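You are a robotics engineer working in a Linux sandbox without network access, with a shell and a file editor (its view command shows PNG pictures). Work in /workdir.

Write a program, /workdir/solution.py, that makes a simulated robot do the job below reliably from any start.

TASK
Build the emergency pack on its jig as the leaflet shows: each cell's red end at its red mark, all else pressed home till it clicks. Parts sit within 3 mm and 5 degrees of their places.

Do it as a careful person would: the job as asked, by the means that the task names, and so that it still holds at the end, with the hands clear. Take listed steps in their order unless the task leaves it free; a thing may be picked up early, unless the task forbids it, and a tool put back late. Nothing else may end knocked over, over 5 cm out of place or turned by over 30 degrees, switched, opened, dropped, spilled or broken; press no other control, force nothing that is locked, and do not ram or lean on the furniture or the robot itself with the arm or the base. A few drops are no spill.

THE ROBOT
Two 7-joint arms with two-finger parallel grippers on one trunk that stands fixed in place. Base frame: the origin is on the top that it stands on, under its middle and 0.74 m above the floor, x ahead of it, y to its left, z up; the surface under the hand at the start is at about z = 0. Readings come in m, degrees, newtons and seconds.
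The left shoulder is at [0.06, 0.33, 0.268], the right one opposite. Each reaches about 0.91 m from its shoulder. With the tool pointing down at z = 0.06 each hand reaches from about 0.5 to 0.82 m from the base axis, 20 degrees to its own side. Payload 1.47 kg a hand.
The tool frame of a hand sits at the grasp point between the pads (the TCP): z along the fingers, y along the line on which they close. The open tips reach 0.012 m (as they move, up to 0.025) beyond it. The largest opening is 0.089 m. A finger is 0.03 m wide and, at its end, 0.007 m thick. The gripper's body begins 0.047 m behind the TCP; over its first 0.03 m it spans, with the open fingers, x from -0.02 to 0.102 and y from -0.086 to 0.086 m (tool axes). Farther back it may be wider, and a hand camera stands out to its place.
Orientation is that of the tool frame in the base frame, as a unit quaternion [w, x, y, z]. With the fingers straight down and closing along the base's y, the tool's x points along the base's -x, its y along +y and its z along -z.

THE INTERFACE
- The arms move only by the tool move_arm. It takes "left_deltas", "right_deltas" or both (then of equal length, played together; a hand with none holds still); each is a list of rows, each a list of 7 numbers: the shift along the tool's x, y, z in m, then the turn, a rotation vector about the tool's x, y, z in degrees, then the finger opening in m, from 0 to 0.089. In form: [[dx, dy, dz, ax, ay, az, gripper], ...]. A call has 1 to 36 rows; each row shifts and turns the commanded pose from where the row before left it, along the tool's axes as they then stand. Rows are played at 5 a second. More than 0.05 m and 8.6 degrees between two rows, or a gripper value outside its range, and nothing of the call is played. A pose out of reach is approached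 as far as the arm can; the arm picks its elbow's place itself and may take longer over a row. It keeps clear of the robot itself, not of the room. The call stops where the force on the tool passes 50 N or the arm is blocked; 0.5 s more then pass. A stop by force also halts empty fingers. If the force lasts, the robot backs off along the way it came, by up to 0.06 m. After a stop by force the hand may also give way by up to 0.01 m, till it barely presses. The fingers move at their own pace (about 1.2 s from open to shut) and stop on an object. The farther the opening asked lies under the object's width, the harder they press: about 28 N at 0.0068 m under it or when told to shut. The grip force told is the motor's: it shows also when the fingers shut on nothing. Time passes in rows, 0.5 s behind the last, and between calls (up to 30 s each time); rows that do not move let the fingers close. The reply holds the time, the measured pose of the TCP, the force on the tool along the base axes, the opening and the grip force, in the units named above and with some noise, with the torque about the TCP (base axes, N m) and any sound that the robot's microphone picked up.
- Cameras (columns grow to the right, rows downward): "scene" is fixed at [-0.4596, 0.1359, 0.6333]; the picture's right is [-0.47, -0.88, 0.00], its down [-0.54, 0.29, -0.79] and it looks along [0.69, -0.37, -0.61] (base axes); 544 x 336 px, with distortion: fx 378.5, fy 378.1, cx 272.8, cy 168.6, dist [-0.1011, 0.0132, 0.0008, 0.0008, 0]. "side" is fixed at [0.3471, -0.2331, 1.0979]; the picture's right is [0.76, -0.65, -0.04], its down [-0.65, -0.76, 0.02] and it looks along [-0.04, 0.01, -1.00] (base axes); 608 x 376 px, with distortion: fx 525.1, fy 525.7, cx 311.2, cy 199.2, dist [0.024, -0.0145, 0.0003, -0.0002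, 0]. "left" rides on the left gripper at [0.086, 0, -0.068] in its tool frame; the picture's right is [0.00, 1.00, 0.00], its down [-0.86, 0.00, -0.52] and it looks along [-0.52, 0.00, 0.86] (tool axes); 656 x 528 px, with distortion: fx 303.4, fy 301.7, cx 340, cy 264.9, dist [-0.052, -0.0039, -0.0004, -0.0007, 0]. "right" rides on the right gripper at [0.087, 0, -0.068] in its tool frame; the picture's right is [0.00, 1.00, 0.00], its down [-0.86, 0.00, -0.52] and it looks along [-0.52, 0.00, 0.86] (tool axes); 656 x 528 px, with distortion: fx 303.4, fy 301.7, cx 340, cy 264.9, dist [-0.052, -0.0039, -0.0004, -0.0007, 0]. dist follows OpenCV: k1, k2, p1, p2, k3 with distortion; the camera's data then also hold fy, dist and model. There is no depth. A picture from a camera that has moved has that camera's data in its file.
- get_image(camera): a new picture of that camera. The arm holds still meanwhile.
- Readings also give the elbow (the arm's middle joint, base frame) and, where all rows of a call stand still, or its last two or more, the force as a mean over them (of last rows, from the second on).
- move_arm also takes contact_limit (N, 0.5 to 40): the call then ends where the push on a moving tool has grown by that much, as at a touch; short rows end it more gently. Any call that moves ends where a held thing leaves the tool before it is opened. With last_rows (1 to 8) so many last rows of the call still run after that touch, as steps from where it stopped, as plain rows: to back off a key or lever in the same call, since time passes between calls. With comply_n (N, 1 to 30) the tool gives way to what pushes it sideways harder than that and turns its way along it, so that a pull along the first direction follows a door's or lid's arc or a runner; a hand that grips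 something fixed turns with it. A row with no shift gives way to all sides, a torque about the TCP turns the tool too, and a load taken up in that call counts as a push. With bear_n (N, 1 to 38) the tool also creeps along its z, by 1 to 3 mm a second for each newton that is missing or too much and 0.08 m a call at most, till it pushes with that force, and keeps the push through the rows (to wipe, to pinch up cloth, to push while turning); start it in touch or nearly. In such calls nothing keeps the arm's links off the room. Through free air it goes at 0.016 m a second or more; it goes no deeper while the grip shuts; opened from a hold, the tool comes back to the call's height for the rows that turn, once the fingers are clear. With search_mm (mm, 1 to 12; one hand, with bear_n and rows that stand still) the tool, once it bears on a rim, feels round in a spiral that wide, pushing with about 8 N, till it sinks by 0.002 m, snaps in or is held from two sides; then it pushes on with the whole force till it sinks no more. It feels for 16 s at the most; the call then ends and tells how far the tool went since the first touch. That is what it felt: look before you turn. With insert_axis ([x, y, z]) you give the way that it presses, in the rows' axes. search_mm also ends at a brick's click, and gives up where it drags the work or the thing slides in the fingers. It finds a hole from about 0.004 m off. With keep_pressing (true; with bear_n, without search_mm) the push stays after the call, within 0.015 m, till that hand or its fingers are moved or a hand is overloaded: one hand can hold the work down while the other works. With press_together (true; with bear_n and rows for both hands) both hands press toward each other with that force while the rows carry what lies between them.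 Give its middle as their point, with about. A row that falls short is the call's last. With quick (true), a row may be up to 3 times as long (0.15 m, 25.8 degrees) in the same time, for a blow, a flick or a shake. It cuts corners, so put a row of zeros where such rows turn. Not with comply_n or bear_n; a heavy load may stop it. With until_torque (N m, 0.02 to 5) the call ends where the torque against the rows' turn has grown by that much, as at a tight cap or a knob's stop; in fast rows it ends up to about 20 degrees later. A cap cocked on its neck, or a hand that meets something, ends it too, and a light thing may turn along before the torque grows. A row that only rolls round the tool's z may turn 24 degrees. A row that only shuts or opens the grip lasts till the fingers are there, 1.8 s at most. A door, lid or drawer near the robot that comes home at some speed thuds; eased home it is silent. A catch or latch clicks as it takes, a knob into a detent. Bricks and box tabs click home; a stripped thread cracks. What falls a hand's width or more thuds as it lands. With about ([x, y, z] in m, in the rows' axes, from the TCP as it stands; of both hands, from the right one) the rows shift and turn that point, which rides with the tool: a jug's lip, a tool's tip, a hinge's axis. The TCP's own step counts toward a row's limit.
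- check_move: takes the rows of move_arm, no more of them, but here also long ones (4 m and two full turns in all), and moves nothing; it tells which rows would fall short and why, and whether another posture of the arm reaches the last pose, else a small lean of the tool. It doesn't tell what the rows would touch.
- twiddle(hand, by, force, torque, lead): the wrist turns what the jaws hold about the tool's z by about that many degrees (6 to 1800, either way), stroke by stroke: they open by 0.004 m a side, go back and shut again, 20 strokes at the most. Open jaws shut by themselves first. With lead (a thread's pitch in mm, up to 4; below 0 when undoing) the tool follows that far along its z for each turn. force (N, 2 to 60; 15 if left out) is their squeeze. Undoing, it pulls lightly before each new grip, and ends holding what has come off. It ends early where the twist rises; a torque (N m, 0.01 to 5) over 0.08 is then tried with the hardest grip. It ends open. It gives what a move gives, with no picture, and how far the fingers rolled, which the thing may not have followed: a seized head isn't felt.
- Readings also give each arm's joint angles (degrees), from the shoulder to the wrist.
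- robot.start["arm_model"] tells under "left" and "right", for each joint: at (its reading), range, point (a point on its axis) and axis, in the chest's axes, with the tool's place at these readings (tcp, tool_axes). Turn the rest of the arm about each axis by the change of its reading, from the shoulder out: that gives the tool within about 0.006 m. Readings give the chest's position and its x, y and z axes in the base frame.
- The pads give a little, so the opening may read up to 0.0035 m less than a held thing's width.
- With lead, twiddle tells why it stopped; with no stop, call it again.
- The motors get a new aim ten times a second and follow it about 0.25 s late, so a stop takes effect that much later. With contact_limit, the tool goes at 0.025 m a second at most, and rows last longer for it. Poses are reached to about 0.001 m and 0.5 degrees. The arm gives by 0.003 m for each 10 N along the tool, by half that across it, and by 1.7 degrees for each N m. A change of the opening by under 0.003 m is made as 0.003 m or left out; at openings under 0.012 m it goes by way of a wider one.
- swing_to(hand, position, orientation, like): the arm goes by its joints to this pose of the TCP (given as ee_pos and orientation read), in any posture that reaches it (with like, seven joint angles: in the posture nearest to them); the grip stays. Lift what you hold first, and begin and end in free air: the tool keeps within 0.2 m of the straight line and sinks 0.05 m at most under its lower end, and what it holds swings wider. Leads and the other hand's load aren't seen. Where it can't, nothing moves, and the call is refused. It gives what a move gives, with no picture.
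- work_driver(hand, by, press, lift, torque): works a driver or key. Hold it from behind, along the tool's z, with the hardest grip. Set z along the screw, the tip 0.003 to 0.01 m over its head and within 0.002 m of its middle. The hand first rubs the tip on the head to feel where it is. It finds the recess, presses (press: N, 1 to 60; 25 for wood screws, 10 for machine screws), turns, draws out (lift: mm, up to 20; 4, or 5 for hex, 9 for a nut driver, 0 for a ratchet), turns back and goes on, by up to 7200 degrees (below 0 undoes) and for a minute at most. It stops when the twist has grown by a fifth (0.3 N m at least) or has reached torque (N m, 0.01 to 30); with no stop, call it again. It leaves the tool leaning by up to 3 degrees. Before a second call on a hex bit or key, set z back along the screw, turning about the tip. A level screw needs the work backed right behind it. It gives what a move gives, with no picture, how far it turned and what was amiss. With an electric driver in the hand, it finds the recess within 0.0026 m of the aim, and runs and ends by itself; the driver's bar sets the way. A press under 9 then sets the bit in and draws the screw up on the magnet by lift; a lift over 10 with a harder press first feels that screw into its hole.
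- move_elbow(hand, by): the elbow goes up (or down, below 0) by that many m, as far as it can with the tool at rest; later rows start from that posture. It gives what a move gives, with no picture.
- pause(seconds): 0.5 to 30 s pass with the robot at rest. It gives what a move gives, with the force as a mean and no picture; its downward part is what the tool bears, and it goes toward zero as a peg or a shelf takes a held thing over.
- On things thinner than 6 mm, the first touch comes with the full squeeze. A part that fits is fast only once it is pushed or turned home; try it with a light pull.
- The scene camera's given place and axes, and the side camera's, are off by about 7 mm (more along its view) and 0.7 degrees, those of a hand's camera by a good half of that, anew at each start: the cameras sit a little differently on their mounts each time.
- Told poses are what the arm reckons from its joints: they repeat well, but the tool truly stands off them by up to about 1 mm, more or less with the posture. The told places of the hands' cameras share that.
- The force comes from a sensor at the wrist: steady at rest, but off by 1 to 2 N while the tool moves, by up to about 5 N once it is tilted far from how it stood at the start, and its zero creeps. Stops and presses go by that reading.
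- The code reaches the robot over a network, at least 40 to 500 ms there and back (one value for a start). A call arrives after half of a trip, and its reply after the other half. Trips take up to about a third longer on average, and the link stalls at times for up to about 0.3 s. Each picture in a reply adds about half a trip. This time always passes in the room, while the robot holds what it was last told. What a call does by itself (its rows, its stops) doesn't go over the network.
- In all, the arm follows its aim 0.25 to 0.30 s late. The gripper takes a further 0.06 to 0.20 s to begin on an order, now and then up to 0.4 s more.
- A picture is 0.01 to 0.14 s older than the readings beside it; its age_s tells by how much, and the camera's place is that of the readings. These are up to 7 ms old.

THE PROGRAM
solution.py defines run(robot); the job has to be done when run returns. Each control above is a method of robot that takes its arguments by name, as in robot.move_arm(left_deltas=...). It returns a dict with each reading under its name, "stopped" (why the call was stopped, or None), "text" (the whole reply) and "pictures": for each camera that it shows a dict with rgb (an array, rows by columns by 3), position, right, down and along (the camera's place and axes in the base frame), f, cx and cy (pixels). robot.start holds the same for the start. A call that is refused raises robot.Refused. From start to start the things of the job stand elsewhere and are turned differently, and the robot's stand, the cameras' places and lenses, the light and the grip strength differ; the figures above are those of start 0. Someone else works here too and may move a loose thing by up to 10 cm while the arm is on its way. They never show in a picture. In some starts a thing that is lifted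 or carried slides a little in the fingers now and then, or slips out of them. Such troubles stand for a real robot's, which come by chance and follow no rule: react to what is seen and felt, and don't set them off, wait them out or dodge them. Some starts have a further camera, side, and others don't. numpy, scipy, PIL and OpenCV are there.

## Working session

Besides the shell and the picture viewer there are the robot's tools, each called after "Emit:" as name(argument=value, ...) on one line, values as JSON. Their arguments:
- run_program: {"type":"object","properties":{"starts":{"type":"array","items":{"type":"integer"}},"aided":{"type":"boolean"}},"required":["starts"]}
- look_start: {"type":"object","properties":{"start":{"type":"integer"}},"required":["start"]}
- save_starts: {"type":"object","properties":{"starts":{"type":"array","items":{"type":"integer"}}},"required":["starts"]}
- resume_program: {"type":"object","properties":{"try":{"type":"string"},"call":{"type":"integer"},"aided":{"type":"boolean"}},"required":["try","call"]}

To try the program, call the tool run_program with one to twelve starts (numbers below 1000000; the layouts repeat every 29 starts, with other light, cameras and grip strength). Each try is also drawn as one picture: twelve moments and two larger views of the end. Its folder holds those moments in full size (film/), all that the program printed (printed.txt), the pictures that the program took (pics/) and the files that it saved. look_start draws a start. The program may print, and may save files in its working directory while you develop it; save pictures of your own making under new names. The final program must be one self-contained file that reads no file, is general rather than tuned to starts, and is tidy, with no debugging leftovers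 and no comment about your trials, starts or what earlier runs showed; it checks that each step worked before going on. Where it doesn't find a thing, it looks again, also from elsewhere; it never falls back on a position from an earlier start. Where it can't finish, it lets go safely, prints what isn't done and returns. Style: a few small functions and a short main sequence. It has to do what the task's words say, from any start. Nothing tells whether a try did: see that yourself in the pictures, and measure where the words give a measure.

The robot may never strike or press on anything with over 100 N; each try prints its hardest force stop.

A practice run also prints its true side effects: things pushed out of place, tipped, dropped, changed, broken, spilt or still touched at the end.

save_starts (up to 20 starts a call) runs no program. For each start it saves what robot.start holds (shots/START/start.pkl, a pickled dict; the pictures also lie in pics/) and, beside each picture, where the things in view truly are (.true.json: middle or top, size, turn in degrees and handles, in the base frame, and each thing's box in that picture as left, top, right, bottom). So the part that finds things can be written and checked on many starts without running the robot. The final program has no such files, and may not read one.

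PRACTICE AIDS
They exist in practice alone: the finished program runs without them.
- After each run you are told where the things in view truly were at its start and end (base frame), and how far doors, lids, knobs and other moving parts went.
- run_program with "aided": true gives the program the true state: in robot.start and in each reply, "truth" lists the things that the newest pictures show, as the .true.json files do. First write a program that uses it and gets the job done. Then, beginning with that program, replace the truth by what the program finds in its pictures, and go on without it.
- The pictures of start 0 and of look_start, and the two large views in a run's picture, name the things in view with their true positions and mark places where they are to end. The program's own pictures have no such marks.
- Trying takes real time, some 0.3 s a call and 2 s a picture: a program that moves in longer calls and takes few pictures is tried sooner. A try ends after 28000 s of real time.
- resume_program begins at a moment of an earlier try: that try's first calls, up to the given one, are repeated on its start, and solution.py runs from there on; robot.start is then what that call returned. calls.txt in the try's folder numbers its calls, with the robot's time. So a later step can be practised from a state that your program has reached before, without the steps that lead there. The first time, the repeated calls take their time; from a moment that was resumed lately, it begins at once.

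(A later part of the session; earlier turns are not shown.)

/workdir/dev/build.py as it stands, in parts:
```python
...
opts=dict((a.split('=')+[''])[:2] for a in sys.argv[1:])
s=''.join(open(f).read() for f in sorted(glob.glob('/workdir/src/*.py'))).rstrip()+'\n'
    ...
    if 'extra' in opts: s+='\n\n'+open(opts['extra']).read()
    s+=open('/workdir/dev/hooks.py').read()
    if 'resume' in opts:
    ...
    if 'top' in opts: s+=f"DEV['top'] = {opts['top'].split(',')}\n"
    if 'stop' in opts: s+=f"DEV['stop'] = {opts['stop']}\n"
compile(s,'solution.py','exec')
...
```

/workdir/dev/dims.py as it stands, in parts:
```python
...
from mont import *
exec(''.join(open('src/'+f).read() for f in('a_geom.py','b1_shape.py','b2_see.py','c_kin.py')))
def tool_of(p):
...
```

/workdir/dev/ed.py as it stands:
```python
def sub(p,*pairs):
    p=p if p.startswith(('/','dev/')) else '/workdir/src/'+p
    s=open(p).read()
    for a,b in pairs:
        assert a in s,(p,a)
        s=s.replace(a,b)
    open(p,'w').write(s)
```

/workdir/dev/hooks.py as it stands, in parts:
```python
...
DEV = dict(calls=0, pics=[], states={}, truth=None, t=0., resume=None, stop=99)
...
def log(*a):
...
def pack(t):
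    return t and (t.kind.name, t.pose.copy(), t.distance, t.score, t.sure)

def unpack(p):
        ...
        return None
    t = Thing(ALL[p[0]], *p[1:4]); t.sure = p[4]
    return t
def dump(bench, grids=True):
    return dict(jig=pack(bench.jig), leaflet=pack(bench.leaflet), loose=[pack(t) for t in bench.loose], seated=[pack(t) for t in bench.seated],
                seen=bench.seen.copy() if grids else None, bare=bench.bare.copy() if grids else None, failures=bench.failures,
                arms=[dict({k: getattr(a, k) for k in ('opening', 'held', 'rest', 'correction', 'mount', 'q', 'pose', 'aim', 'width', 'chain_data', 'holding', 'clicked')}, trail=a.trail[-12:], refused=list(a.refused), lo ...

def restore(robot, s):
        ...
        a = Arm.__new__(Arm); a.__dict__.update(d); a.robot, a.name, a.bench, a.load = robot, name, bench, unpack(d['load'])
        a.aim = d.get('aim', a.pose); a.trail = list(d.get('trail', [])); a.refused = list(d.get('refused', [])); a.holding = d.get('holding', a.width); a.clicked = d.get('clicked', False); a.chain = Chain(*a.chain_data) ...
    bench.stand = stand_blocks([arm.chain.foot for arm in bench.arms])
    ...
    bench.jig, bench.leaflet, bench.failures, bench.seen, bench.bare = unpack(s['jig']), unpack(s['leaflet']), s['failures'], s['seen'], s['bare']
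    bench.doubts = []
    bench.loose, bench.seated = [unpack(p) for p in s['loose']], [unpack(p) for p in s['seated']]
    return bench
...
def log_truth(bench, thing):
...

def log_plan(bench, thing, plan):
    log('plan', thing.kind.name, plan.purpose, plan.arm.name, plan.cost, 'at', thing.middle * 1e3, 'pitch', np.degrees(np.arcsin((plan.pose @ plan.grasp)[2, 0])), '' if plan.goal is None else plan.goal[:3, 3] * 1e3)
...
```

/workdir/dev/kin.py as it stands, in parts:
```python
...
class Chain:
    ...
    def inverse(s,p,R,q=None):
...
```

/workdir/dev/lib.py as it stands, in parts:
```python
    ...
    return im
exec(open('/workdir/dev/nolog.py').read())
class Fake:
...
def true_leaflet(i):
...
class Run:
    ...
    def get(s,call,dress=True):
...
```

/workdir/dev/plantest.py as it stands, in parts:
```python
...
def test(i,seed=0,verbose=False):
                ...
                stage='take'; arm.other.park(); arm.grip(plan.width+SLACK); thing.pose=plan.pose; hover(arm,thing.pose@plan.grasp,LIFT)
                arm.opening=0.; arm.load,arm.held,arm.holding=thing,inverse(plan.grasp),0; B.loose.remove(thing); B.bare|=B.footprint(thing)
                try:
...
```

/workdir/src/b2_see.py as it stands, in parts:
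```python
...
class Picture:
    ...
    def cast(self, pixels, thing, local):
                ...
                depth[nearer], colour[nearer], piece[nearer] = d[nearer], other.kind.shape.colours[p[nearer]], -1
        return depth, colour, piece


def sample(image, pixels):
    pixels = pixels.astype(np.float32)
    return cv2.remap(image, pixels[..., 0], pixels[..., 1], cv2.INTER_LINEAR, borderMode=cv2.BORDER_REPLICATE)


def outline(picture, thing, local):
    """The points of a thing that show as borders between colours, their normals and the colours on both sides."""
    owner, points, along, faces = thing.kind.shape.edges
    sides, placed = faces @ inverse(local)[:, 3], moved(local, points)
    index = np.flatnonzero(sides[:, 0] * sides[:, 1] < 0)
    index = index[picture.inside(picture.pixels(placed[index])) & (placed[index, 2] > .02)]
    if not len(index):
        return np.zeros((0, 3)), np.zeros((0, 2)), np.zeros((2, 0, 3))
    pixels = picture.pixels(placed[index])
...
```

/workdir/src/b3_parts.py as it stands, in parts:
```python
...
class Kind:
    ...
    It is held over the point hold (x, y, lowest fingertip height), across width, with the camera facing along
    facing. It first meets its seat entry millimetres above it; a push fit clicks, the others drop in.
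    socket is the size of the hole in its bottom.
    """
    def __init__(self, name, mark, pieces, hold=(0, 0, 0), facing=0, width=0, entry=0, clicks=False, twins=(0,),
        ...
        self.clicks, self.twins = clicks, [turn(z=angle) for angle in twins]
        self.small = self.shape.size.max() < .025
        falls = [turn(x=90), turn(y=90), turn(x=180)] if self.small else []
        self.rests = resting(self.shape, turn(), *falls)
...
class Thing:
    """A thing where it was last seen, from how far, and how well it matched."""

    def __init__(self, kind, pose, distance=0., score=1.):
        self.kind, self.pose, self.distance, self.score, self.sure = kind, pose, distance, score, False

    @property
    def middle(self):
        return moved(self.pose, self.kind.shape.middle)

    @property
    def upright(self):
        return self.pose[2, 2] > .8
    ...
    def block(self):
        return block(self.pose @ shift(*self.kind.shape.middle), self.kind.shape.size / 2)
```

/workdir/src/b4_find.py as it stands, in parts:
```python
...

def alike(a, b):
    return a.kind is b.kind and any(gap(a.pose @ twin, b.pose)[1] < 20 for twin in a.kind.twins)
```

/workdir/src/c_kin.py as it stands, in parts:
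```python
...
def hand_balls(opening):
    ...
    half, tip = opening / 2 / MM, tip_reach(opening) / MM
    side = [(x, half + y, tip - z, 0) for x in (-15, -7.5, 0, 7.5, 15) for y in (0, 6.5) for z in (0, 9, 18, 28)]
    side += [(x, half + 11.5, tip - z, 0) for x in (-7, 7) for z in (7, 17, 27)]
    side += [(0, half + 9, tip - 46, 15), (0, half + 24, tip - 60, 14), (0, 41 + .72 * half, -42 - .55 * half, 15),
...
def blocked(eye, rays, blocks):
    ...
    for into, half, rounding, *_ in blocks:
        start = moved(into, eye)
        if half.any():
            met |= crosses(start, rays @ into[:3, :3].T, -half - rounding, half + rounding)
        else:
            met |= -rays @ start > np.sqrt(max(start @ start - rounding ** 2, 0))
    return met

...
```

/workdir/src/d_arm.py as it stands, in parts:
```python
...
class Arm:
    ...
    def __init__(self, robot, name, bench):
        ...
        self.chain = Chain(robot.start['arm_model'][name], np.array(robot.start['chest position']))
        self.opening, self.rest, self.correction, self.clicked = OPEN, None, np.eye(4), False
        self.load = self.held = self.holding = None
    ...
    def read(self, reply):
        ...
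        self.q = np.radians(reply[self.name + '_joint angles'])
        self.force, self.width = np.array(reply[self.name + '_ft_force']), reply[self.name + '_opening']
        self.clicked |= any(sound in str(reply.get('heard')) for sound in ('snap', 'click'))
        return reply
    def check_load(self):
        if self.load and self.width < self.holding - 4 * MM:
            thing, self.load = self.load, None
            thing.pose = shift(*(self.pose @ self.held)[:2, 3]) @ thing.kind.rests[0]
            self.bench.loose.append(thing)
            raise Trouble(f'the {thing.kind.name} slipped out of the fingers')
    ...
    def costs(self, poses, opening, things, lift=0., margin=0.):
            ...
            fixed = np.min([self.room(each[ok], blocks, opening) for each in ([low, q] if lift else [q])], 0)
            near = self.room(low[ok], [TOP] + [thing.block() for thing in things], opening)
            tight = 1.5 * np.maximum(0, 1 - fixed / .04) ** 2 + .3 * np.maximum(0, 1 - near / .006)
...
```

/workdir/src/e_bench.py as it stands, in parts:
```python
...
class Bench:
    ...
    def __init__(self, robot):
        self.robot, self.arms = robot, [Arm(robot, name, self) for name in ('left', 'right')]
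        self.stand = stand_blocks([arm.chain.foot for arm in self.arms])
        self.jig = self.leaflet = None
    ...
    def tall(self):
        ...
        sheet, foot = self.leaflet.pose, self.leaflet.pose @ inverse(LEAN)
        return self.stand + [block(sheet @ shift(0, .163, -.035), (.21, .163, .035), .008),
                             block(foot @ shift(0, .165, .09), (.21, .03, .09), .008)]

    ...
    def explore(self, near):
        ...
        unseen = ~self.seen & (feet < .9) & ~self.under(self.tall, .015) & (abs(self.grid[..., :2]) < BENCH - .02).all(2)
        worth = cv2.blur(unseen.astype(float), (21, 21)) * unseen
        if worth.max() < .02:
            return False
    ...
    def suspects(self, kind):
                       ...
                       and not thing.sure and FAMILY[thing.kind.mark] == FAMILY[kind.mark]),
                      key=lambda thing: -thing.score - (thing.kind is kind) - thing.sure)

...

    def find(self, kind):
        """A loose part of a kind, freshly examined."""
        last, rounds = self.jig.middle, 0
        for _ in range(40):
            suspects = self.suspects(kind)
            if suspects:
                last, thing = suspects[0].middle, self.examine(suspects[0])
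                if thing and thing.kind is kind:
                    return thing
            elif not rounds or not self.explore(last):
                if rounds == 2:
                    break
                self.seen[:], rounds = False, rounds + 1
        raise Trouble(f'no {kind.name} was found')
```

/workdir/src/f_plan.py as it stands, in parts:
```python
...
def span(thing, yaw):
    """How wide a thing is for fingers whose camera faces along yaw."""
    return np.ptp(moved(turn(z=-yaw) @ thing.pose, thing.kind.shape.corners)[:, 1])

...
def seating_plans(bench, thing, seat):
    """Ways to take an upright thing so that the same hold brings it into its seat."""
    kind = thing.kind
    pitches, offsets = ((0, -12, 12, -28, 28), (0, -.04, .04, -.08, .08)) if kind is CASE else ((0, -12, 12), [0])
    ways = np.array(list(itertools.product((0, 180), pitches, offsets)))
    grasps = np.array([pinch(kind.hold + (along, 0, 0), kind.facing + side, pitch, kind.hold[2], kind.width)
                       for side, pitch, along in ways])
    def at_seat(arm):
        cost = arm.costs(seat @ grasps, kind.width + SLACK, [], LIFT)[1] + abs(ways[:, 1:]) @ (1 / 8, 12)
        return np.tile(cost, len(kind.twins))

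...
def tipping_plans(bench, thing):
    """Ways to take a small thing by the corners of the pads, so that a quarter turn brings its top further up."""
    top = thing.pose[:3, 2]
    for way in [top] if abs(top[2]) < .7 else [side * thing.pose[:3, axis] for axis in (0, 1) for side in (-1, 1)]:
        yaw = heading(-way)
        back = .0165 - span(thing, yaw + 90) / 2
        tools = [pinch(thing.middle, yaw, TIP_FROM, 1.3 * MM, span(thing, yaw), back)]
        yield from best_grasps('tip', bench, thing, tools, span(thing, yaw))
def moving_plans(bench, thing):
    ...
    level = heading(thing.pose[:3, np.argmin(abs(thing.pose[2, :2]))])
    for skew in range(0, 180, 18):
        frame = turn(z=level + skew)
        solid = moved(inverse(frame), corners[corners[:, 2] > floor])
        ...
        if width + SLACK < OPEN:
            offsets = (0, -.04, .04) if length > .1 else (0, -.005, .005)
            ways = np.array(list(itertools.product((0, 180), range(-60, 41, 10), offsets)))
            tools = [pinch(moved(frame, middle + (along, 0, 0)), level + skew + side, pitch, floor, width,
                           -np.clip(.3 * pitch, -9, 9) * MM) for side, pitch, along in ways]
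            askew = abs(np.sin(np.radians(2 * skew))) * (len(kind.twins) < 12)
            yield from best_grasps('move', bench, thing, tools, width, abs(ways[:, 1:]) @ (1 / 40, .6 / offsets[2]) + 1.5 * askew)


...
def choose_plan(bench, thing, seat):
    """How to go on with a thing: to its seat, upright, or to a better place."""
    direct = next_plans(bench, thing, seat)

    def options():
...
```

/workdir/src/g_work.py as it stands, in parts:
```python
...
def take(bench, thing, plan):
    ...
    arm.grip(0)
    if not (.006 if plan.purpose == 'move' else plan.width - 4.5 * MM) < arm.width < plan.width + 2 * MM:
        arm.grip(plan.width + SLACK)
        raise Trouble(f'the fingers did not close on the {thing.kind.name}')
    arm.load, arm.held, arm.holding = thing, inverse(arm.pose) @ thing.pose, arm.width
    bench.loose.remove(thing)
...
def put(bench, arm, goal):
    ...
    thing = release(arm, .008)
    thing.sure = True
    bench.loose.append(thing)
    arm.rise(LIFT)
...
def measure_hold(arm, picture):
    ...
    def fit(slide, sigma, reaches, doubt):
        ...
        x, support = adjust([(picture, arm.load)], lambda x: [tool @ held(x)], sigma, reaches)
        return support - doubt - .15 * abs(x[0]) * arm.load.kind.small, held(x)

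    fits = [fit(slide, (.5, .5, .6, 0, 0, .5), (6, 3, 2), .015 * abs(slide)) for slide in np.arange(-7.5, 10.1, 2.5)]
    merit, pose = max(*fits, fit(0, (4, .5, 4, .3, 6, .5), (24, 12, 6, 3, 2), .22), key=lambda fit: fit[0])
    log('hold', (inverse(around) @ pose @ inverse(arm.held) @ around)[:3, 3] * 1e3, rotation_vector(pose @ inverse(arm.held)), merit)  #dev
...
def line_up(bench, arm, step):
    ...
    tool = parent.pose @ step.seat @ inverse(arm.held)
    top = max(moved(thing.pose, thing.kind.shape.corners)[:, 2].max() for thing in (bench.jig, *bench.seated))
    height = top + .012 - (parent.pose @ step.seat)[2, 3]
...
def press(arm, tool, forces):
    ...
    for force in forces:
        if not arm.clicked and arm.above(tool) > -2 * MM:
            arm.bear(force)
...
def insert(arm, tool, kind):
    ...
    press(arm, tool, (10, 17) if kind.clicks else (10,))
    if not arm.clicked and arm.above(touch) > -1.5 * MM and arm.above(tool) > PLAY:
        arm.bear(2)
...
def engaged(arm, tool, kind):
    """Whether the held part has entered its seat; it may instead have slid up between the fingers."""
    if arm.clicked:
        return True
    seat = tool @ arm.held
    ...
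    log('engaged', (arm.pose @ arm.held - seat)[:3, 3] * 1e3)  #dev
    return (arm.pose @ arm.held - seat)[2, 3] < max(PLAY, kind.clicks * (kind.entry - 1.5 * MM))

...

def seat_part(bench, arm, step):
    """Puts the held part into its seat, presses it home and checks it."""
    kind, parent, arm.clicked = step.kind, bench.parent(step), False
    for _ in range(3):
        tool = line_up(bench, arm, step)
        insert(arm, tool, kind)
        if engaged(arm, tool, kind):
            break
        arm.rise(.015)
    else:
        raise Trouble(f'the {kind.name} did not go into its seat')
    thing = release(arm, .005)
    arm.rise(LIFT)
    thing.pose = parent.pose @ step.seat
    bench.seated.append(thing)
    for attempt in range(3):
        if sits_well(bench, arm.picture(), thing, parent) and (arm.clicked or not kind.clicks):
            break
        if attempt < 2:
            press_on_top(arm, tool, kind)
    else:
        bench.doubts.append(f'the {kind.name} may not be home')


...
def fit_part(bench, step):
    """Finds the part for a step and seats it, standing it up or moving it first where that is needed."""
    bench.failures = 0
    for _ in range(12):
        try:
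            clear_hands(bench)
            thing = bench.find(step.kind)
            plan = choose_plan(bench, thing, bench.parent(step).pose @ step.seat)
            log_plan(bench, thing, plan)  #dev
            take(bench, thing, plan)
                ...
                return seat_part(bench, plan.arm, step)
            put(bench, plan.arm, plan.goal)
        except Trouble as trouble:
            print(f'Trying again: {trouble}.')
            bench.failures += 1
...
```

```bash
cd /workdir && cp -r src /tmp/src_before_stray && ./r <<'E'
from ed import sub
sub('g_work.py',
("return support - doubt - .15 * abs(x[0]) * arm.load.kind.small, held(x)","return support - doubt - .15 * min(abs(x[0]), 1.2), held(x)"),
("""    fits = [fit(slide, (.5, .5, .6, 0, 0, .5), (6, 3, 2), .015 * abs(slide)) for slide in np.arange(-7.5, 10.1, 2.5)]
""","""    fits = [fit(slide, (.5, .5, .6, 0, 0, .5), (6, 3, 2), .012 * abs(slide) + .08 * (slide < 0))
            for slide in np.arange(-7.5, 10.1, 2.5)]
"""),
("plan.width - 4.5 * MM) < arm.width < plan.width + 2 * MM:","plan.width - 4.5 * MM) < arm.width < 1.14 * plan.width:"),
("arm.load, arm.held, arm.holding = thing, inverse(arm.pose) @ thing.pose, arm.width","arm.load, arm.held, arm.holding = thing, inverse(arm.pose) @ thing.pose, (arm.width, arm.squeeze)"),
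("    thing.sure = True\n    bench.loose","    thing.sure = not thing.stray\n    bench.loose"),
("arm.clicked and arm.above(tool) > -2","arm.bench.clicked and arm.above(tool) > -2"),
("    if not arm.clicked and arm.above(touch) > -1.5 * MM and arm.above(tool) > PLAY:","    if not arm.bench.clicked and arm.above(touch) > -1.5 * MM and arm.above(tool) > (PLAY if kind.clicks else kind.inside):"),
("    if arm.clicked:\n        return True","    if arm.bench.clicked:\n        return True"),
("< max(PLAY, kind.clicks * (kind.entry - 1.5 * MM))","< kind.inside"),
('''def seat_part(bench, arm, step):
    """Puts the held part into its seat, presses it home and checks it."""
    kind, parent, arm.clicked = step.kind, bench.parent(step), False
    for _ in range(3):
        tool = line_up(bench, arm, step)
        insert(arm, tool, kind)
        if engaged(arm, tool, kind):
            break
        arm.rise(.015)
    else:
        raise Trouble(f'the {kind.name} did not go into its seat')
    thing = release(arm, .005)
    arm.rise(LIFT)
    thing.pose = parent.pose @ step.seat
    bench.seated.append(thing)
    for attempt in range(3):
        if sits_well(bench, arm.picture(), thing, parent) and (arm.clicked or not kind.clicks):
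            break
        if attempt < 2:
            press_on_top(arm, tool, kind)
    else:
        bench.doubts.append(f'the {kind.name} may not be home')
''','''def check_home(bench, arm, step, tool):
    """Looks at the part in its seat under the open hand, and presses on it if it is high or has not clicked."""
    thing = Thing(step.kind, bench.seat(step))
    bench.seated.append(thing)
    for attempt in range(3):
        if sits_well(bench, arm.picture(), thing, bench.parent(step)) and (bench.clicked or not step.kind.clicks):
            return
        if attempt < 2:
            press_on_top(arm, tool, step.kind)
    bench.doubts.append(f'the {step.kind.name} may not be home')


def seat_part(bench, arm, step):
    """Puts the held part into its seat, presses it home and checks it."""
    bench.clicked = False
    for _ in range(3):
        tool = line_up(bench, arm, step)
        insert(arm, tool, step.kind)
        if engaged(arm, tool, step.kind):
            release(arm, .005)
            arm.rise(LIFT)
            return check_home(bench, arm, step, tool)
        arm.rise(.015)
    raise Trouble(f'the {step.kind.name} did not go into its seat')


def fell_in(thing, seat):
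    """Whether a part lies so far in its seat that it only needs pressing."""
    corners = thing.kind.shape.corners
    offsets = [abs(moved(thing.pose @ twin, corners) - moved(seat, corners)).max(0) for twin in thing.kind.twins]
    return np.less(offsets, (3 * MM, 3 * MM, thing.kind.inside)).all(1).any()


def press_in(bench, thing, step):
    """Presses home a part that has fallen into its seat."""
    seat = bench.seat(step)
    for plan in next_plans(bench, Thing(step.kind, raised(seat, LIFT)), seat)[:1]:
        plan.arm.grip(plan.width + SLACK)
        hover(plan.arm, seat @ plan.grasp, LIFT)
        press_on_top(plan.arm, seat @ plan.grasp, step.kind)
        bench.loose.remove(thing)
        return check_home(bench, plan.arm, step, seat @ plan.grasp)
    raise Trouble(f'no hand can press on the {step.kind.name}')
'''),
('''    bench.failures = 0
''','''    bench.failures, bench.clicked, seat = 0, False, bench.seat(step)
'''),
('''            thing = bench.find(step.kind)
            plan = choose_plan(bench, thing, bench.parent(step).pose @ step.seat)
''','''            thing = bench.find(step)
            if fell_in(thing, seat):
                return press_in(bench, thing, step)
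            plan = choose_plan(bench, thing, seat)
'''),
('''            put(bench, plan.arm, plan.goal)
''','''            put(bench, plan.arm, plan.goal)
            thing.stray = False
'''),
("for _ in range(12):\n        try:","for _ in range(16):\n        try:"))
sub('b3_parts.py',
("        self.small = self.shape.size.max() < .025\n","        self.inside = max(2.2, entry - 1.5 if clicks else .45 * entry) * MM\n        self.small = self.shape.size.max() < .025\n"),
("It first meets its seat entry millimetres above it; a push fit clicks, the others drop in.\n    socket is","It first meets its seat entry millimetres above it, and is past all rims below the height inside.\n    A push fit clicks, the others drop in. socket is"),
('''    """A thing where it was last seen, from how far, and how well it matched."""

    def __init__(self, kind, pose, distance=0., score=1.):
        self.kind, self.pose, self.distance, self.score, self.sure = kind, pose, distance, score, False
''','''    """A thing where it was last seen, from how far, and how well it matched. A stray one may lie on other things."""

    def __init__(self, kind, pose, distance=0., score=1.):
        self.kind, self.pose, self.distance, self.score = kind, pose, distance, score
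        self.sure = self.stray = False
'''),
('''    @property
    def upright(self):''','''    @property
    def corners(self):
        return moved(self.pose, self.kind.shape.corners)

    @property
    def upright(self):'''),
('''self.kind.shape.size / 2)
''','''self.kind.shape.size / 2)

    def pieces(self):
        """The thing as obstacles, piece by piece."""
        bounds = [(hull.min_bound, hull.max_bound) for hull in self.kind.shape.hulls]
        return [block(self.pose @ shift(*(low + high) / 2), (high - low) / 2) for low, high in bounds]
'''))
sub('c_kin.py',
('''        start = moved(into, eye)
        if half.any():
            met |= crosses(start, rays @ into[:3, :3].T, -half - rounding, half + rounding)
        else:
            met |= -rays @ start > np.sqrt(max(start @ start - rounding ** 2, 0))
''','''        start, ways = moved(into, eye), rays @ into[:3, :3].T
        if half[:2].any():
            met |= crosses(start, ways, -half - .008, half + .008)
        else:
            passing = start[2] - ways[:, 2] * (ways[:, :2] @ start[:2]) / (1.000001 - ways[:, 2] ** 2)
            toward = np.clip(passing, -half[2], half[2])[:, None] * (0, 0, 1) - start
            met |= (ways * toward).sum(1) > np.sqrt(np.maximum((toward ** 2).sum(1) - (.85 * rounding) ** 2, 0))
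'''),
('''    side = [(x, half + y, tip - z, 0) for x in (-15, -7.5, 0, 7.5, 15) for y in (0, 6.5) for z in (0, 9, 18, 28)]
''','''    side = [(x, half + y, tip - z, 0) for x in (-15, 15) for y in (0, 6.5) for z in (0, 28)]
    side += [(x, half + 3.25, tip - 3.25, 3.25) for x in np.linspace(-11.75, 11.75, 6)]
    side += [(x, half + 3.25, tip - z, 3.25) for x in (-11.75, 11.75) for z in (8, 13, 18, 23)]
'''))
sub('d_arm.py',
("self.opening, self.rest, self.correction, self.clicked = OPEN, None, np.eye(4), False","self.opening, self.rest, self.correction = OPEN, None, np.eye(4)"),
("""        self.force, self.width = np.array(reply[self.name + '_ft_force']), reply[self.name + '_opening']
        self.clicked |=""","""        self.width, self.squeeze = reply[self.name + '_opening'], reply[self.name + '_grasp_force']
        self.force = np.array(reply[self.name + '_ft_force'])  #dev
        self.bench.clicked |="""),
("""        if self.load and self.width < self.holding - 4 * MM:
            thing, self.load = self.load, None
            thing.pose = shift(*(self.pose @ self.held)[:2, 3]) @ thing.kind.rests[0]
""","""        if self.load and (self.width < self.holding[0] - 4 * MM or self.squeeze < .2 * self.holding[1]):
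            thing, self.load = self.load, None
            thing.pose, thing.stray = self.pose @ self.held, True
            thing.pose[2, 3] = .01
"""),
("[TOP] + [thing.block() for thing in things]","[TOP] + [piece for thing in things for piece in thing.pieces()]"))
sub('e_bench.py',
("""        self.robot, self.arms = robot, [Arm(robot, name, self) for name in ('left', 'right')]
""","""        self.robot, self.clicked = robot, False
        self.arms = [Arm(robot, name, self) for name in ('left', 'right')]
"""),
("""    @property
    def squares(self):""","""    def seat(self, step):
        return self.parent(step).pose @ step.seat

    @property
    def squares(self):"""),
("(.21, .163, .035), .008)","(.21, .163, .035), .018)"),("(.21, .03, .09), .008)","(.21, .03, .09), .018)"),
("""        worth = cv2.blur(unseen.astype(float), (21, 21)) * unseen
""","""        unseen &= ~self.under([block(self.leaflet.pose @ inverse(LEAN) @ shift(y=.5), (.23, .45, 1))], 0)
        worth = cv2.blur(unseen.astype(float), (21, 21)) * unseen
"""),
("key=lambda thing: -thing.score - (thing.kind is kind) - thing.sure)","key=lambda thing: -thing.score - (thing.kind is kind) - thing.sure - 3 * thing.stray)"),
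('''    def find(self, kind):
        """A loose part of a kind, freshly examined."""
        last, rounds = self.jig.middle, 0
        for _ in range(40):
            suspects = self.suspects(kind)
            if suspects:
                last, thing = suspects[0].middle, self.examine(suspects[0])
                if thing and thing.kind is kind:
                    return thing
            elif not rounds or not self.explore(last):
                if rounds == 2:
                    break
                self.seen[:], rounds = False, rounds + 1
        raise Trouble(f'no {kind.name} was found')
''','''    def look_round(self, place, distance):
        """Three pictures of a place from different sides."""
        pictures, sides = [], []
        for _ in range(3):
            pictures.append(self.look(place, distance, wish=lambda sights: sum(3 * (sights @ s) ** 4 for s in sides))[1])
            sides.append((pictures[-1].eye - place) / np.linalg.norm(pictures[-1].eye - place))
        return pictures

    def rummage(self, step, place):
        """Looks for a fallen part near a place. It is returned if it lies on or against other things."""
        for _ in range(2):
            pictures = self.look_round(place, .14 + .3 * step.kind.shape.size.max())
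            for picture in pictures:
                picture.scene += [other for other in self.loose if other.score > .7]
            thing = locate(step.kind, pictures, self.seat(step))
            if not thing or np.linalg.norm((thing.middle - place)[:2]) < .035:
                break
            place = thing.middle
        if thing:
            others = [other.block() for other in self.things]
            thing.stray = clearance(balls_at(moved(thing.pose, step.kind.shape.frame())), others).min() < 2 * MM
            thing.stray |= not (step.kind.small or thing.upright)
            self.loose.append(thing)
        return thing if thing and thing.stray else None

    def find(self, step):
        """The loose part for a step, freshly examined."""
        last, rounds = self.jig.middle, 0
        for _ in range(40):
            thing = next(iter(self.suspects(step.kind)), None)
            if thing and (thing.stray or self.failures % 4 == 3 and last is not None and not rounds and not _):
                self.loose.remove(thing)
                last, thing = thing.middle, self.rummage(step, thing.middle)
            elif thing:
                last, thing = thing.middle, self.examine(thing)
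            elif not rounds or not self.explore(last):
                if rounds == 2:
                    break
                thing = self.rummage(step, self.jig.middle) if rounds else None
                self.seen[:], rounds = False, rounds + 1
            if thing and thing.kind is step.kind:
                return thing
        raise Trouble(f'no {step.kind.name} was found')
'''))
sub('b4_find.py',
('''def alike(a, b):''','''def novelty(picture, kind, poses):
    """How much better a thing at each of the poses explains a picture than the known things do without it."""
    points, areas, colours = kind.shape.skin
    sizes = np.linalg.norm(areas, axis=1)
    stress = 1 / np.sqrt((colours[:, None] == colours) @ sizes)  # small marks count for more than their area
    local = inverse(picture.camera) @ np.reshape(poses, (-1, 4, 4))
    R, t = local[:, :3, :3], local[:, None, :3, 3]
    placed = points @ R.transpose(0, 2, 1) + t
    pixels = picture.pixels(placed)
    depth, explained = np.moveaxis(sample(picture.backdrop, pixels), -1, 0)
    gain = np.where(placed[..., 2] < depth + MM, LIKENESS[colours, picture.colour_at(pixels)] - .8 * explained - .1, 0)
    weight = np.maximum((-t @ R)[:, 0] @ areas.T, 0) / np.linalg.norm(t, axis=2)
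    return 4 * (weight * gain) @ stress / (sizes @ stress)


def proposals(picture, kind, random, count=1200):
    """Random poses that have a mark of the thing where the picture shows that colour unexpectedly."""
    depth, explained = np.moveaxis(picture.backdrop, -1, 0)
    mask = (FAMILY[picture.classes] == FAMILY[kind.mark]) & (LIKENESS[kind.mark, picture.classes] > explained)
    rows, columns = np.nonzero(cv2.erode(mask.astype(np.uint8), np.ones((3, 3))))
    if not len(rows):
        return np.zeros((0, 4, 4))
    chosen, (points, _, colours) = random.integers(len(rows), size=count), kind.shape.skin
    nearer = depth[rows[chosen], columns[chosen]] - random.uniform(0, .012 + 1.4 * kind.shape.size[2], count)
    marks = moved(picture.camera, picture.rays(np.c_[columns, rows][chosen]) * nearer[:, None])
    poses = planar(0, 0, random.uniform(0, 360, count))
    tilts = random.normal(0, 120 if kind.shape.size.max() < .05 else 1 / kind.shape.size[[1, 0, 2]] ** .8, (count, 3))
    poses[:, :3, :3] = poses[:, :3, :3] @ Rotation.from_rotvec(tilts, degrees=True).as_matrix()
    poses[:, :3, 3] = marks - (poses[:, :3, :3] @ random.choice(points[colours == kind.mark], count)[..., None])[..., 0]
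    return poses


def tumble(rate, poses, shape, random):
    """The poses that rate highest, each improved by ever smaller random shifts and turns."""
    poses = poses[np.argsort(-rate(poses))[:40]]
    for narrowing in .8 ** np.arange(14):
        steps = np.tile(np.eye(4), (20, 1, 1))
        levers = np.linalg.norm(shape.size * (1 - np.eye(3)), axis=1) / 2
        stride = narrowing * (2 * MM + .03 * shape.size.max())
        steps[1:, :3, :3] = Rotation.from_rotvec(random.normal(0, 1.5 * stride / levers, (19, 3))).as_matrix()
        steps[1:, :3, 3] = random.normal(0, stride, (19, 3))
        tried = poses[:, None] @ shift(*shape.middle) @ steps @ shift(*-shape.middle)
        rates = rate(tried).reshape(-1, 20)
        poses = tried[np.arange(len(tried)), rates.argmax(1)][np.argsort(-rates.max(1))[:max(6, int(.85 * len(tried)))]]
    return poses


def locate(kind, pictures, seat):
    """A thing that may lie anyhow on the known ones, perhaps on its seat; None if the pictures do not show it."""
    random, guesses = np.random.default_rng(0), []

    def rate(poses):
        return np.mean([novelty(picture, kind, poses) for picture in pictures], 0)

    straight = [raised(seat, height) for height in np.linspace(0, kind.entry, 3)]
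    anyhow = np.concatenate([straight, *[proposals(picture, kind, random) for picture in pictures]])
    for index, pose in enumerate([*straight, *tumble(rate, anyhow, kind.shape, random)]):
        thing = Thing(kind, pose)
        thing.sure, tilt = index < len(straight), 2 if index < len(straight) else 8
        thing.pose, support = settle(thing, pictures, (8, 5, 3, 2), (2, 2, 2, tilt, tilt, tilt))
        thing.sure &= gap(thing.pose, seat)[1] < 20
        gain = rate(thing.pose)[0]
        thing.score = gain + support / 2 + .08 * thing.sure
        log('  stray', index, thing.middle * 1e3, rotation_vector(inverse(seat) @ thing.pose), gain, support)  #dev
        guesses += [thing] * bool(gain > .15 and support > .25)
    thing = max(guesses, key=lambda thing: thing.score, default=None)
    if thing and kind is CELL:
        roll = np.degrees(np.arctan2(thing.pose[2, 0], thing.pose[2, 2]))
        thing.pose = thing.pose @ shift(*kind.shape.middle) @ turn(y=roll) @ shift(*-kind.shape.middle)
    log_located(thing, seat)  #dev
    return thing


def alike(a, b):'''))
sub('b2_see.py',
('''        return depth, colour, piece


def sample''','''        return depth, colour, piece

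    @functools.cached_property
    def backdrop(self):
        """For each pixel the depth of the known things, and how well they explain its colour."""
        height, width = self.classes.shape
        grid = np.stack(np.meshgrid(np.arange(.5, width, 2), np.arange(.5, height, 2)), -1)
        depth, colour, _ = self.cast(grid, self.scene[0], inverse(self.camera) @ self.scene[0].pose)
        depth = np.minimum(depth, moved(inverse(self.camera), self.ground(grid, 0))[:, 2])
        depth, colour = (v.reshape(grid.shape[:2]).repeat(2, 0).repeat(2, 1)[:height, :width] for v in (depth, colour))
        explained = np.max([LIKENESS[np.roll(colour, by, (0, 1)), self.classes]
                            for by in itertools.product((-2, 0, 2), repeat=2)], 0)
        return np.dstack([depth, explained]).astype(np.float32)


def sample'''))
sub('f_plan.py',
("    return np.ptp(moved(turn(z=-yaw) @ thing.pose, thing.kind.shape.corners)[:, 1])","    return np.ptp(moved(turn(z=-yaw), thing.corners)[:, 1])"),
("        return np.tile(cost, len(kind.twins))","        return np.concatenate([cost + 2 * abs(twin[2, 0]) for twin in kind.twins])"),
("TIP_FROM, 1.3 * MM, span","TIP_FROM, floor, span"),
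("    top = thing.pose[:3, 2]\n","    top, floor = thing.pose[:3, 2], 1.3 * MM if thing.kind.small else thing.middle[2]\n"),
('''    kind = thing.kind
    floor = 1.5 * MM if kind.small else moved(thing.pose, kind.hold)[2] + 3.5 * MM * (kind is BOARD)
    corners = moved(thing.pose, kind.shape.corners)
''','''    kind, corners = thing.kind, thing.corners
    floor = moved(thing.pose, kind.hold)[2] + 3.5 * MM * (kind is BOARD)
    floor = max(corners[:, 2].min(), 0) + 1.5 * MM if kind.small else floor
'''),
('''            offsets = (0, -.04, .04) if length > .1 else (0, -.005, .005)
            ways = np.array(list(itertools.product((0, 180), range(-60, 41, 10), offsets)))
            tools = [pinch(moved(frame, middle + (along, 0, 0)), level + skew + side, pitch, floor, width,
                           -np.clip(.3 * pitch, -9, 9) * MM) for side, pitch, along in ways]
            askew = abs(np.sin(np.radians(2 * skew))) * (len(kind.twins) < 12)
            yield from best_grasps('move', bench, thing, tools, width, abs(ways[:, 1:]) @ (1 / 40, .6 / offsets[2]) + 1.5 * askew)
''','''            stride = .04 if length > .1 else .005
            tools = [pinch(moved(frame, middle + (along * stride, 0, 0)), level + skew + side, pitch, floor + higher * MM,
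                           width, -np.clip(.3 * pitch, -9, 9) * MM) for side, pitch, along, higher in ways]
            askew = abs(np.sin(np.radians(2 * skew))) * (len(kind.twins) < 12)
            yield from best_grasps('move', bench, thing, tools, width, abs(ways[:, 1:]) @ (1 / 40, .6, .25) + 1.5 * askew)
'''),
('''    for skew in range(0, 180, 18):
''','''    choices = (range(-40, 41, 20), range(-2, 3), (0, 3.5, 7)) if thing.stray else (range(-60, 41, 10), range(-1, 2), [0])
    ways = np.array(list(itertools.product((0, 180), *choices)))
    for skew in range(0, 180, 18):
'''),
('''    direct = next_plans(bench, thing, seat)
''','''    direct = [] if thing.stray and thing.kind.small and not thing.sure else next_plans(bench, thing, seat)
'''))
sub('g_work.py',("max(moved(thing.pose, thing.kind.shape.corners)[:, 2].max() for","max(thing.corners[:, 2].max() for"))
sub('dev/hooks.py',("t.score, t.sure)","t.score, t.sure, t.stray)"),("t.sure = p[4]","t.sure = p[4]; t.stray = len(p) > 5 and p[5]"),
(", 'holding', 'clicked')",", 'holding')"),("failures=bench.failures,","failures=bench.failures, clicked=bench.clicked,"),
("; a.clicked = d.get('clicked', False)","; a.squeeze = 28"),("    bench.doubts = []\n","    bench.doubts, bench.clicked = [], s.get('clicked', False)\n"),
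("def log_plan(","""def log_located(thing, seat):
    log('located', *([thing.kind.name, thing.middle * 1e3, 'from seat', (inverse(seat) @ thing.pose)[:3, 3] * 1e3, rotation_vector(inverse(seat) @ thing.pose), thing.score, thing.sure] if thing else [None]))
    if thing:
        log_truth(None, thing)


def log_plan("""))
open('/workdir/dev/nolog.py','a').write("def log_located(*a): pass\n")
open('/workdir/dev/hooks.py','a').write('''

_line_up = line_up


def line_up(bench, arm, step):
    n = len(bench.seated)
    mode = DEV.get('drop', '').ljust(15, '-')[n]
    if mode != '-' and n not in DEV.setdefault('dropped', []):
        DEV['dropped'].append(n)
        rng = np.random.default_rng(n + int(abs(bench.jig.pose[0, 3]) * 1e4))
        tool = bench.seat(step) @ inverse(arm.held)
        top = max(t.corners[:, 2].max() for t in (bench.jig, *bench.seated))
        height = top + .012 - bench.seat(step)[2, 3]
        hover(arm, tool, height)
        if mode == 'a':
            arm.line(raised(tool, rng.uniform(step.kind.entry + .002, height)), .004)
        else:
            d = bench.jig.pose[:3, :3] @ (rng.uniform(-.04, .04), rng.uniform(-.035, .035), 0)
            arm.line(spun(raised(tool, height + rng.uniform(0, .012)), tool[:3, 3], d[0], d[1], rng.uniform(-25, 25)))
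        load, arm.load = arm.load, None
        arm.grip(min(OPEN, arm.width + .02))
        log('DROP', mode, step.kind.name)
        load.pose, load.stray = arm.pose @ arm.held, True
        load.pose[2, 3] = .01
        bench.loose.append(load)
        raise Trouble('dropped for practice')
    return _line_up(bench, arm, step)
''')
sub('dev/build.py',("    if 'stop' in opts","    if 'drop' in opts: s+=f\"DEV['drop'] = {opts['drop']!r}\\n\"\n    if 'stop' in opts"))
sub('dev/plantest.py',("inverse(plan.grasp),0;","inverse(plan.grasp),(0,0);"))
E
grep -n "failures % 4" src/e_bench.py; grep -n "def log_things" -A3 dev/hooks.py | head -3; ./r <<'E'
from lib import *
np.set_printoptions(suppress=True,precision=1)
for st in (0,12,14,9,2,6):
    R=Run(24,st); B,arm,pic=R.get(R.calls[30],False)
    D=inverse(true_leaflet(st))@B.leaflet.pose@inverse(LEAN); print(st,D[:3,3]*1e3,rotation_vector(D))
E
```

```text
308:            if thing and (thing.stray or self.failures % 4 == 3 and last is not None and not rounds and not _):
68:def log_things(bench):
69-    log('things', ' '.join(f"{t.kind.name[:4]}({t.middle[0]*1e3:.0f},{t.middle[1]*1e3:.0f},{t.score:.2f})" for t in bench.loose if not getattr(t, 'told', 0)))
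70-    for t in bench.loose:
0 [2.9 2.3 0. ] [-0.   0.  -0.2]
12 [2.  2.5 0. ] [-0.  -0.  -0.1]
14 [2.1 0.9 0. ] [-0.  -0.   0.3]
9 [4.1 1.3 0. ] [-0.   0.  -0.1]
2 [1. 1. 0.] [-0.  -0.  -0.2]
6 [3.  2.7 0. ] [-0.  -0.  -0.7]
```

```bash
cd /workdir && ./r <<'E'
from ed import sub
sub('e_bench.py',("self.failures % 4 == 3 and last is not None and not rounds and not _)","not looks and self.failures % 4 == 3)"),("        for _ in range(40):\n            thing = next","        for looks in range(40):\n            thing = next"),
("            thing.stray |= not (step.kind.small or thing.upright)\n","            thing.stray |= thing.corners[:, 2].min() > 5 * MM or not step.kind.small and thing.pose[2, 2] < .995\n"))
E
export OMP_NUM_THREADS=1; (python3 dev/plantest.py 1 $(seq 0 14) > /tmp/p1.txt 2>&1 &  python3 dev/plantest.py 1 $(seq 15 28) > /tmp/p2.txt 2>&1; wait); cat /tmp/p1.txt /tmp/p2.txt | cut -c1-220
```

```text
0 case:Sr4 fuse:Mr(-20)TrSr0 gree:Mr(-20)TrSr0 oran:Mr(-0)TrSr0 cord:Ml(-0)TlSl0 swings 121 cpu 15
1 fuse:Ml(-0)TlSl0 swings 111 cpu 8
2 fuse:Mr(-20)TrSr0 cord:Mr(-30)TrSr0 swings 116 cpu 9
3 rela:Ml(-0)Sl0 cord:Ml(-30)TlSl0 cord:Ml(-0)TlSl0 swings 122 cpu 12
4 fuse:Ml(-30)TlSl0 rela:Ml(-40)Sl0 gree:Ml(-0)TlSl0 swings 130 cpu 11
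5 rela:Ml(-20)Sl0 gree:Mr(10)TrSr0 cord:Ml(-0)TlSl0 swings 121 cpu 11
6 rela:Ml(-40)Sl0 oran:Ml(-10)TlSl0 swings 106 cpu 9
7 gree:Mr(-0)TrSr0 cell:Sl3 butt:Sr3 swings 127 cpu 10
8 rela:Mr(-0)Sr0 cord:Mr(-10)TrSr0 cell:Sl3 cell:Sr3 cove:Ml(-0)Sl0 swings 137 cpu 13
9 lid:Mr(50)Sr0 cove:Mr(40)Sr0 swings 110 cpu 8
10 fuse:Ml(-20)TlSl0 gree:Mr(50)TrSr0 cord:Mr(-0)TrSr0 swings 132 cpu 14
11 oran:Ml(-0)TlSl0 cord:Ml(-0)TlSl0 cord:Ml(-30)TlSl0 butt:Ml(10)Sl0 swings 142 cpu 18
12 gree:Ml(-10)TlSl1 oran:Ml(-40)TlSl0 cord:Ml(-30)TlSr1 cord:Mr(-20)TrSr0 cove:Sl3 swings 136 cpu 14
13 gree:Mr(-30)TrSr0 cord:Mr(-20)TrSr0 cell:Sl3 cove:Ml(-20)Sl0 swings 139 cpu 15
14 rela:Ml(-20)Sl0 oran:Ml(-10)TlSl0 cord:Ml(-40)TlSl0 swings 120 cpu 10
15 lens:Mr(10)Sr0 swings 119 cpu 10
16 cord:Mr(-0)TrSr0 lens:Ml(-30)Sl0 swings 114 cpu 10
17 gree:Mr(-0)TrSr0 cord:Mr(-0)TrSr0 cove:Mr(-30)Sr0 swings 127 cpu 10
18 oran:Mr(-0)TrSr0 cord:Mr(-10)TrSr0 cove:Mr(-30)Sr0 butt:Ml(-0)Sl0 swings 128 cpu 12
19 fuse:Mr(10)TrSr1 gree:Ml(-40)TlSl0 cord:Mr(10)TrSr0 cove:Ml(-20)Sl0 swings 134 cpu 12
20 cord:Ml(-0)TlSl0 swings 98 cpu 11
21 cove:Mr(20)Sr0 swings 106 cpu 7
22 rela:Sl3 gree:Mr(-20)TrSr0 swings 147 cpu 11
23 gree:Ml(10)TlSl0 cord:Ml(-20)TlSl0 cord:Ml(-20)TlSl0 swings 114 cpu 10
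24 gree:Ml(-0)TlSl0 oran:Ml(-20)TlSl0 butt:Mr(40)Sr0 swings 128 cpu 16
25  swings 100 cpu 7
26 fuse:Mr(20)TrSr1 cord:Ml(-0)TlSl0 swings 124 cpu 11
27 fuse:Ml(-20)TlSl0 gree:Ml(-40)TlSl0 cord:Ml(-30)TlSl0 cove:Sl3 swings 117 cpu 11
28 fuse:Mr(10)TrSr0 gree:Mr(-10)TrSr0 cord:Ml(10)TlSl0 cove:Ml(30)Sl0 swings 128 cpu 12
```

```bash
cd /workdir && python3 dev/build.py drop=aaaaaaaaaaaaaaa maxfail=24
```

```text
2069 lines
```

Emit:
run_program(starts=[25], aided=true)

```text
start 25: the program ran to its end; ended at 1598 s after 955 calls; force stops 0; side effects: none; picture: runs/025_start25/film.png
truly, at the start (base frame, m): white pack case middle [0.195, 0.153, 0.008], turned 92.0 degrees; charger board middle [0.463, 0.299, 0.01], turned -96.0 degrees; yellow cell middle [0.229, -0.098, 0.015], turned -94.0 degrees; yellow cell middle [0.225, -0.146, 0.015], turned -94.0 degrees; yellow cell middle [0.222, -0.194, 0.015], turned -94.0 degrees; blue relay middle [0.262, 0.0, 0.009], turned 120.0 degrees; red fuse middle [0.271, 0.075, 0.006], turned 88.0 degrees; orange mains terminal middle [0.422, 0.416, 0.007], turned -16.0 degrees; green lamp terminal middle [0.175, 0.43, 0.007], turned 166.0 degrees; cord grip middle [0.271, 0.342, 0.006], turned 132.0 degrees; cord grip middle [0.299, 0.555, 0.006], turned -144.0 degrees; long pack lid middle [0.378, -0.235, 0.015], turned -93.0 degrees; grey terminal cover middle [0.287, -0.281, 0.015], turned 110.0 degrees; red test button middle [0.494, -0.079, 0.007], turned 56.0 degrees; green charge lens middle [0.494, -0.132, 0.007], turned -151.0 degrees; emergency pack leaflet middle [0.637, 0.104, 0.133], turned -92.0 degrees
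truly, at the end (base frame, m): white pack case middle [0.352, 0.104, 0.018], turned -94.0 degrees; charger board middle [0.354, 0.147, 0.026], turned -94.0 degrees; yellow cell middle [0.348, 0.037, 0.025], turned 87.0 degrees; yellow cell middle [0.349, 0.07, 0.025], turned -94.0 degrees; yellow cell middle [0.346, 0.002, 0.025], turned -94.0 degrees; blue relay middle [0.365, 0.151, 0.027], turned -94.0 degrees; red fuse middle [0.341, 0.153, 0.026], turned 86.0 degrees; orange mains terminal middle [0.368, 0.188, 0.026], turned 86.0 degrees; green lamp terminal middle [0.346, 0.19, 0.026], turned 86.0 degrees; cord grip middle [0.347, 0.216, 0.023], turned 86.0 degrees; cord grip middle [0.371, 0.214, 0.023], turned -94.0 degrees; long pack lid middle [0.35, 0.073, 0.029], turned -94.0 degrees; grey terminal cover middle [0.358, 0.202, 0.029], turned -94.0 degrees; red test button middle [0.354, 0.143, 0.047], turned 131.0 degrees; green charge lens middle [0.352, 0.108, 0.047], turned -85.0 degrees
Trying again: dropped for practice.
Trying again: dropped for practice.
Trying again: dropped for practice.
Trying again: dropped for practice.
Trying again: dropped for practice.
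Trying again: dropped for practice.
Trying again: the fingers met something on the way to the orange terminal.
Trying again: the orange terminal is no longer where it was seen.
Trying again: the orange terminal slipped out of the fingers.
Trying again: dropped for practice.
Trying again: the fingers met something on the way to the cord grip.
Trying again: dropped for practice.
Trying again: dropped for practice.
Trying again: dropped for practice.
Trying again: dropped for practice.
Trying again: dropped for practice.
Trying again: dropped for practice.
Trying again: dropped for practice.
Trying again: dropped for practice.
The pack is built.
calls 952 t 1598.3 cpu 197
```

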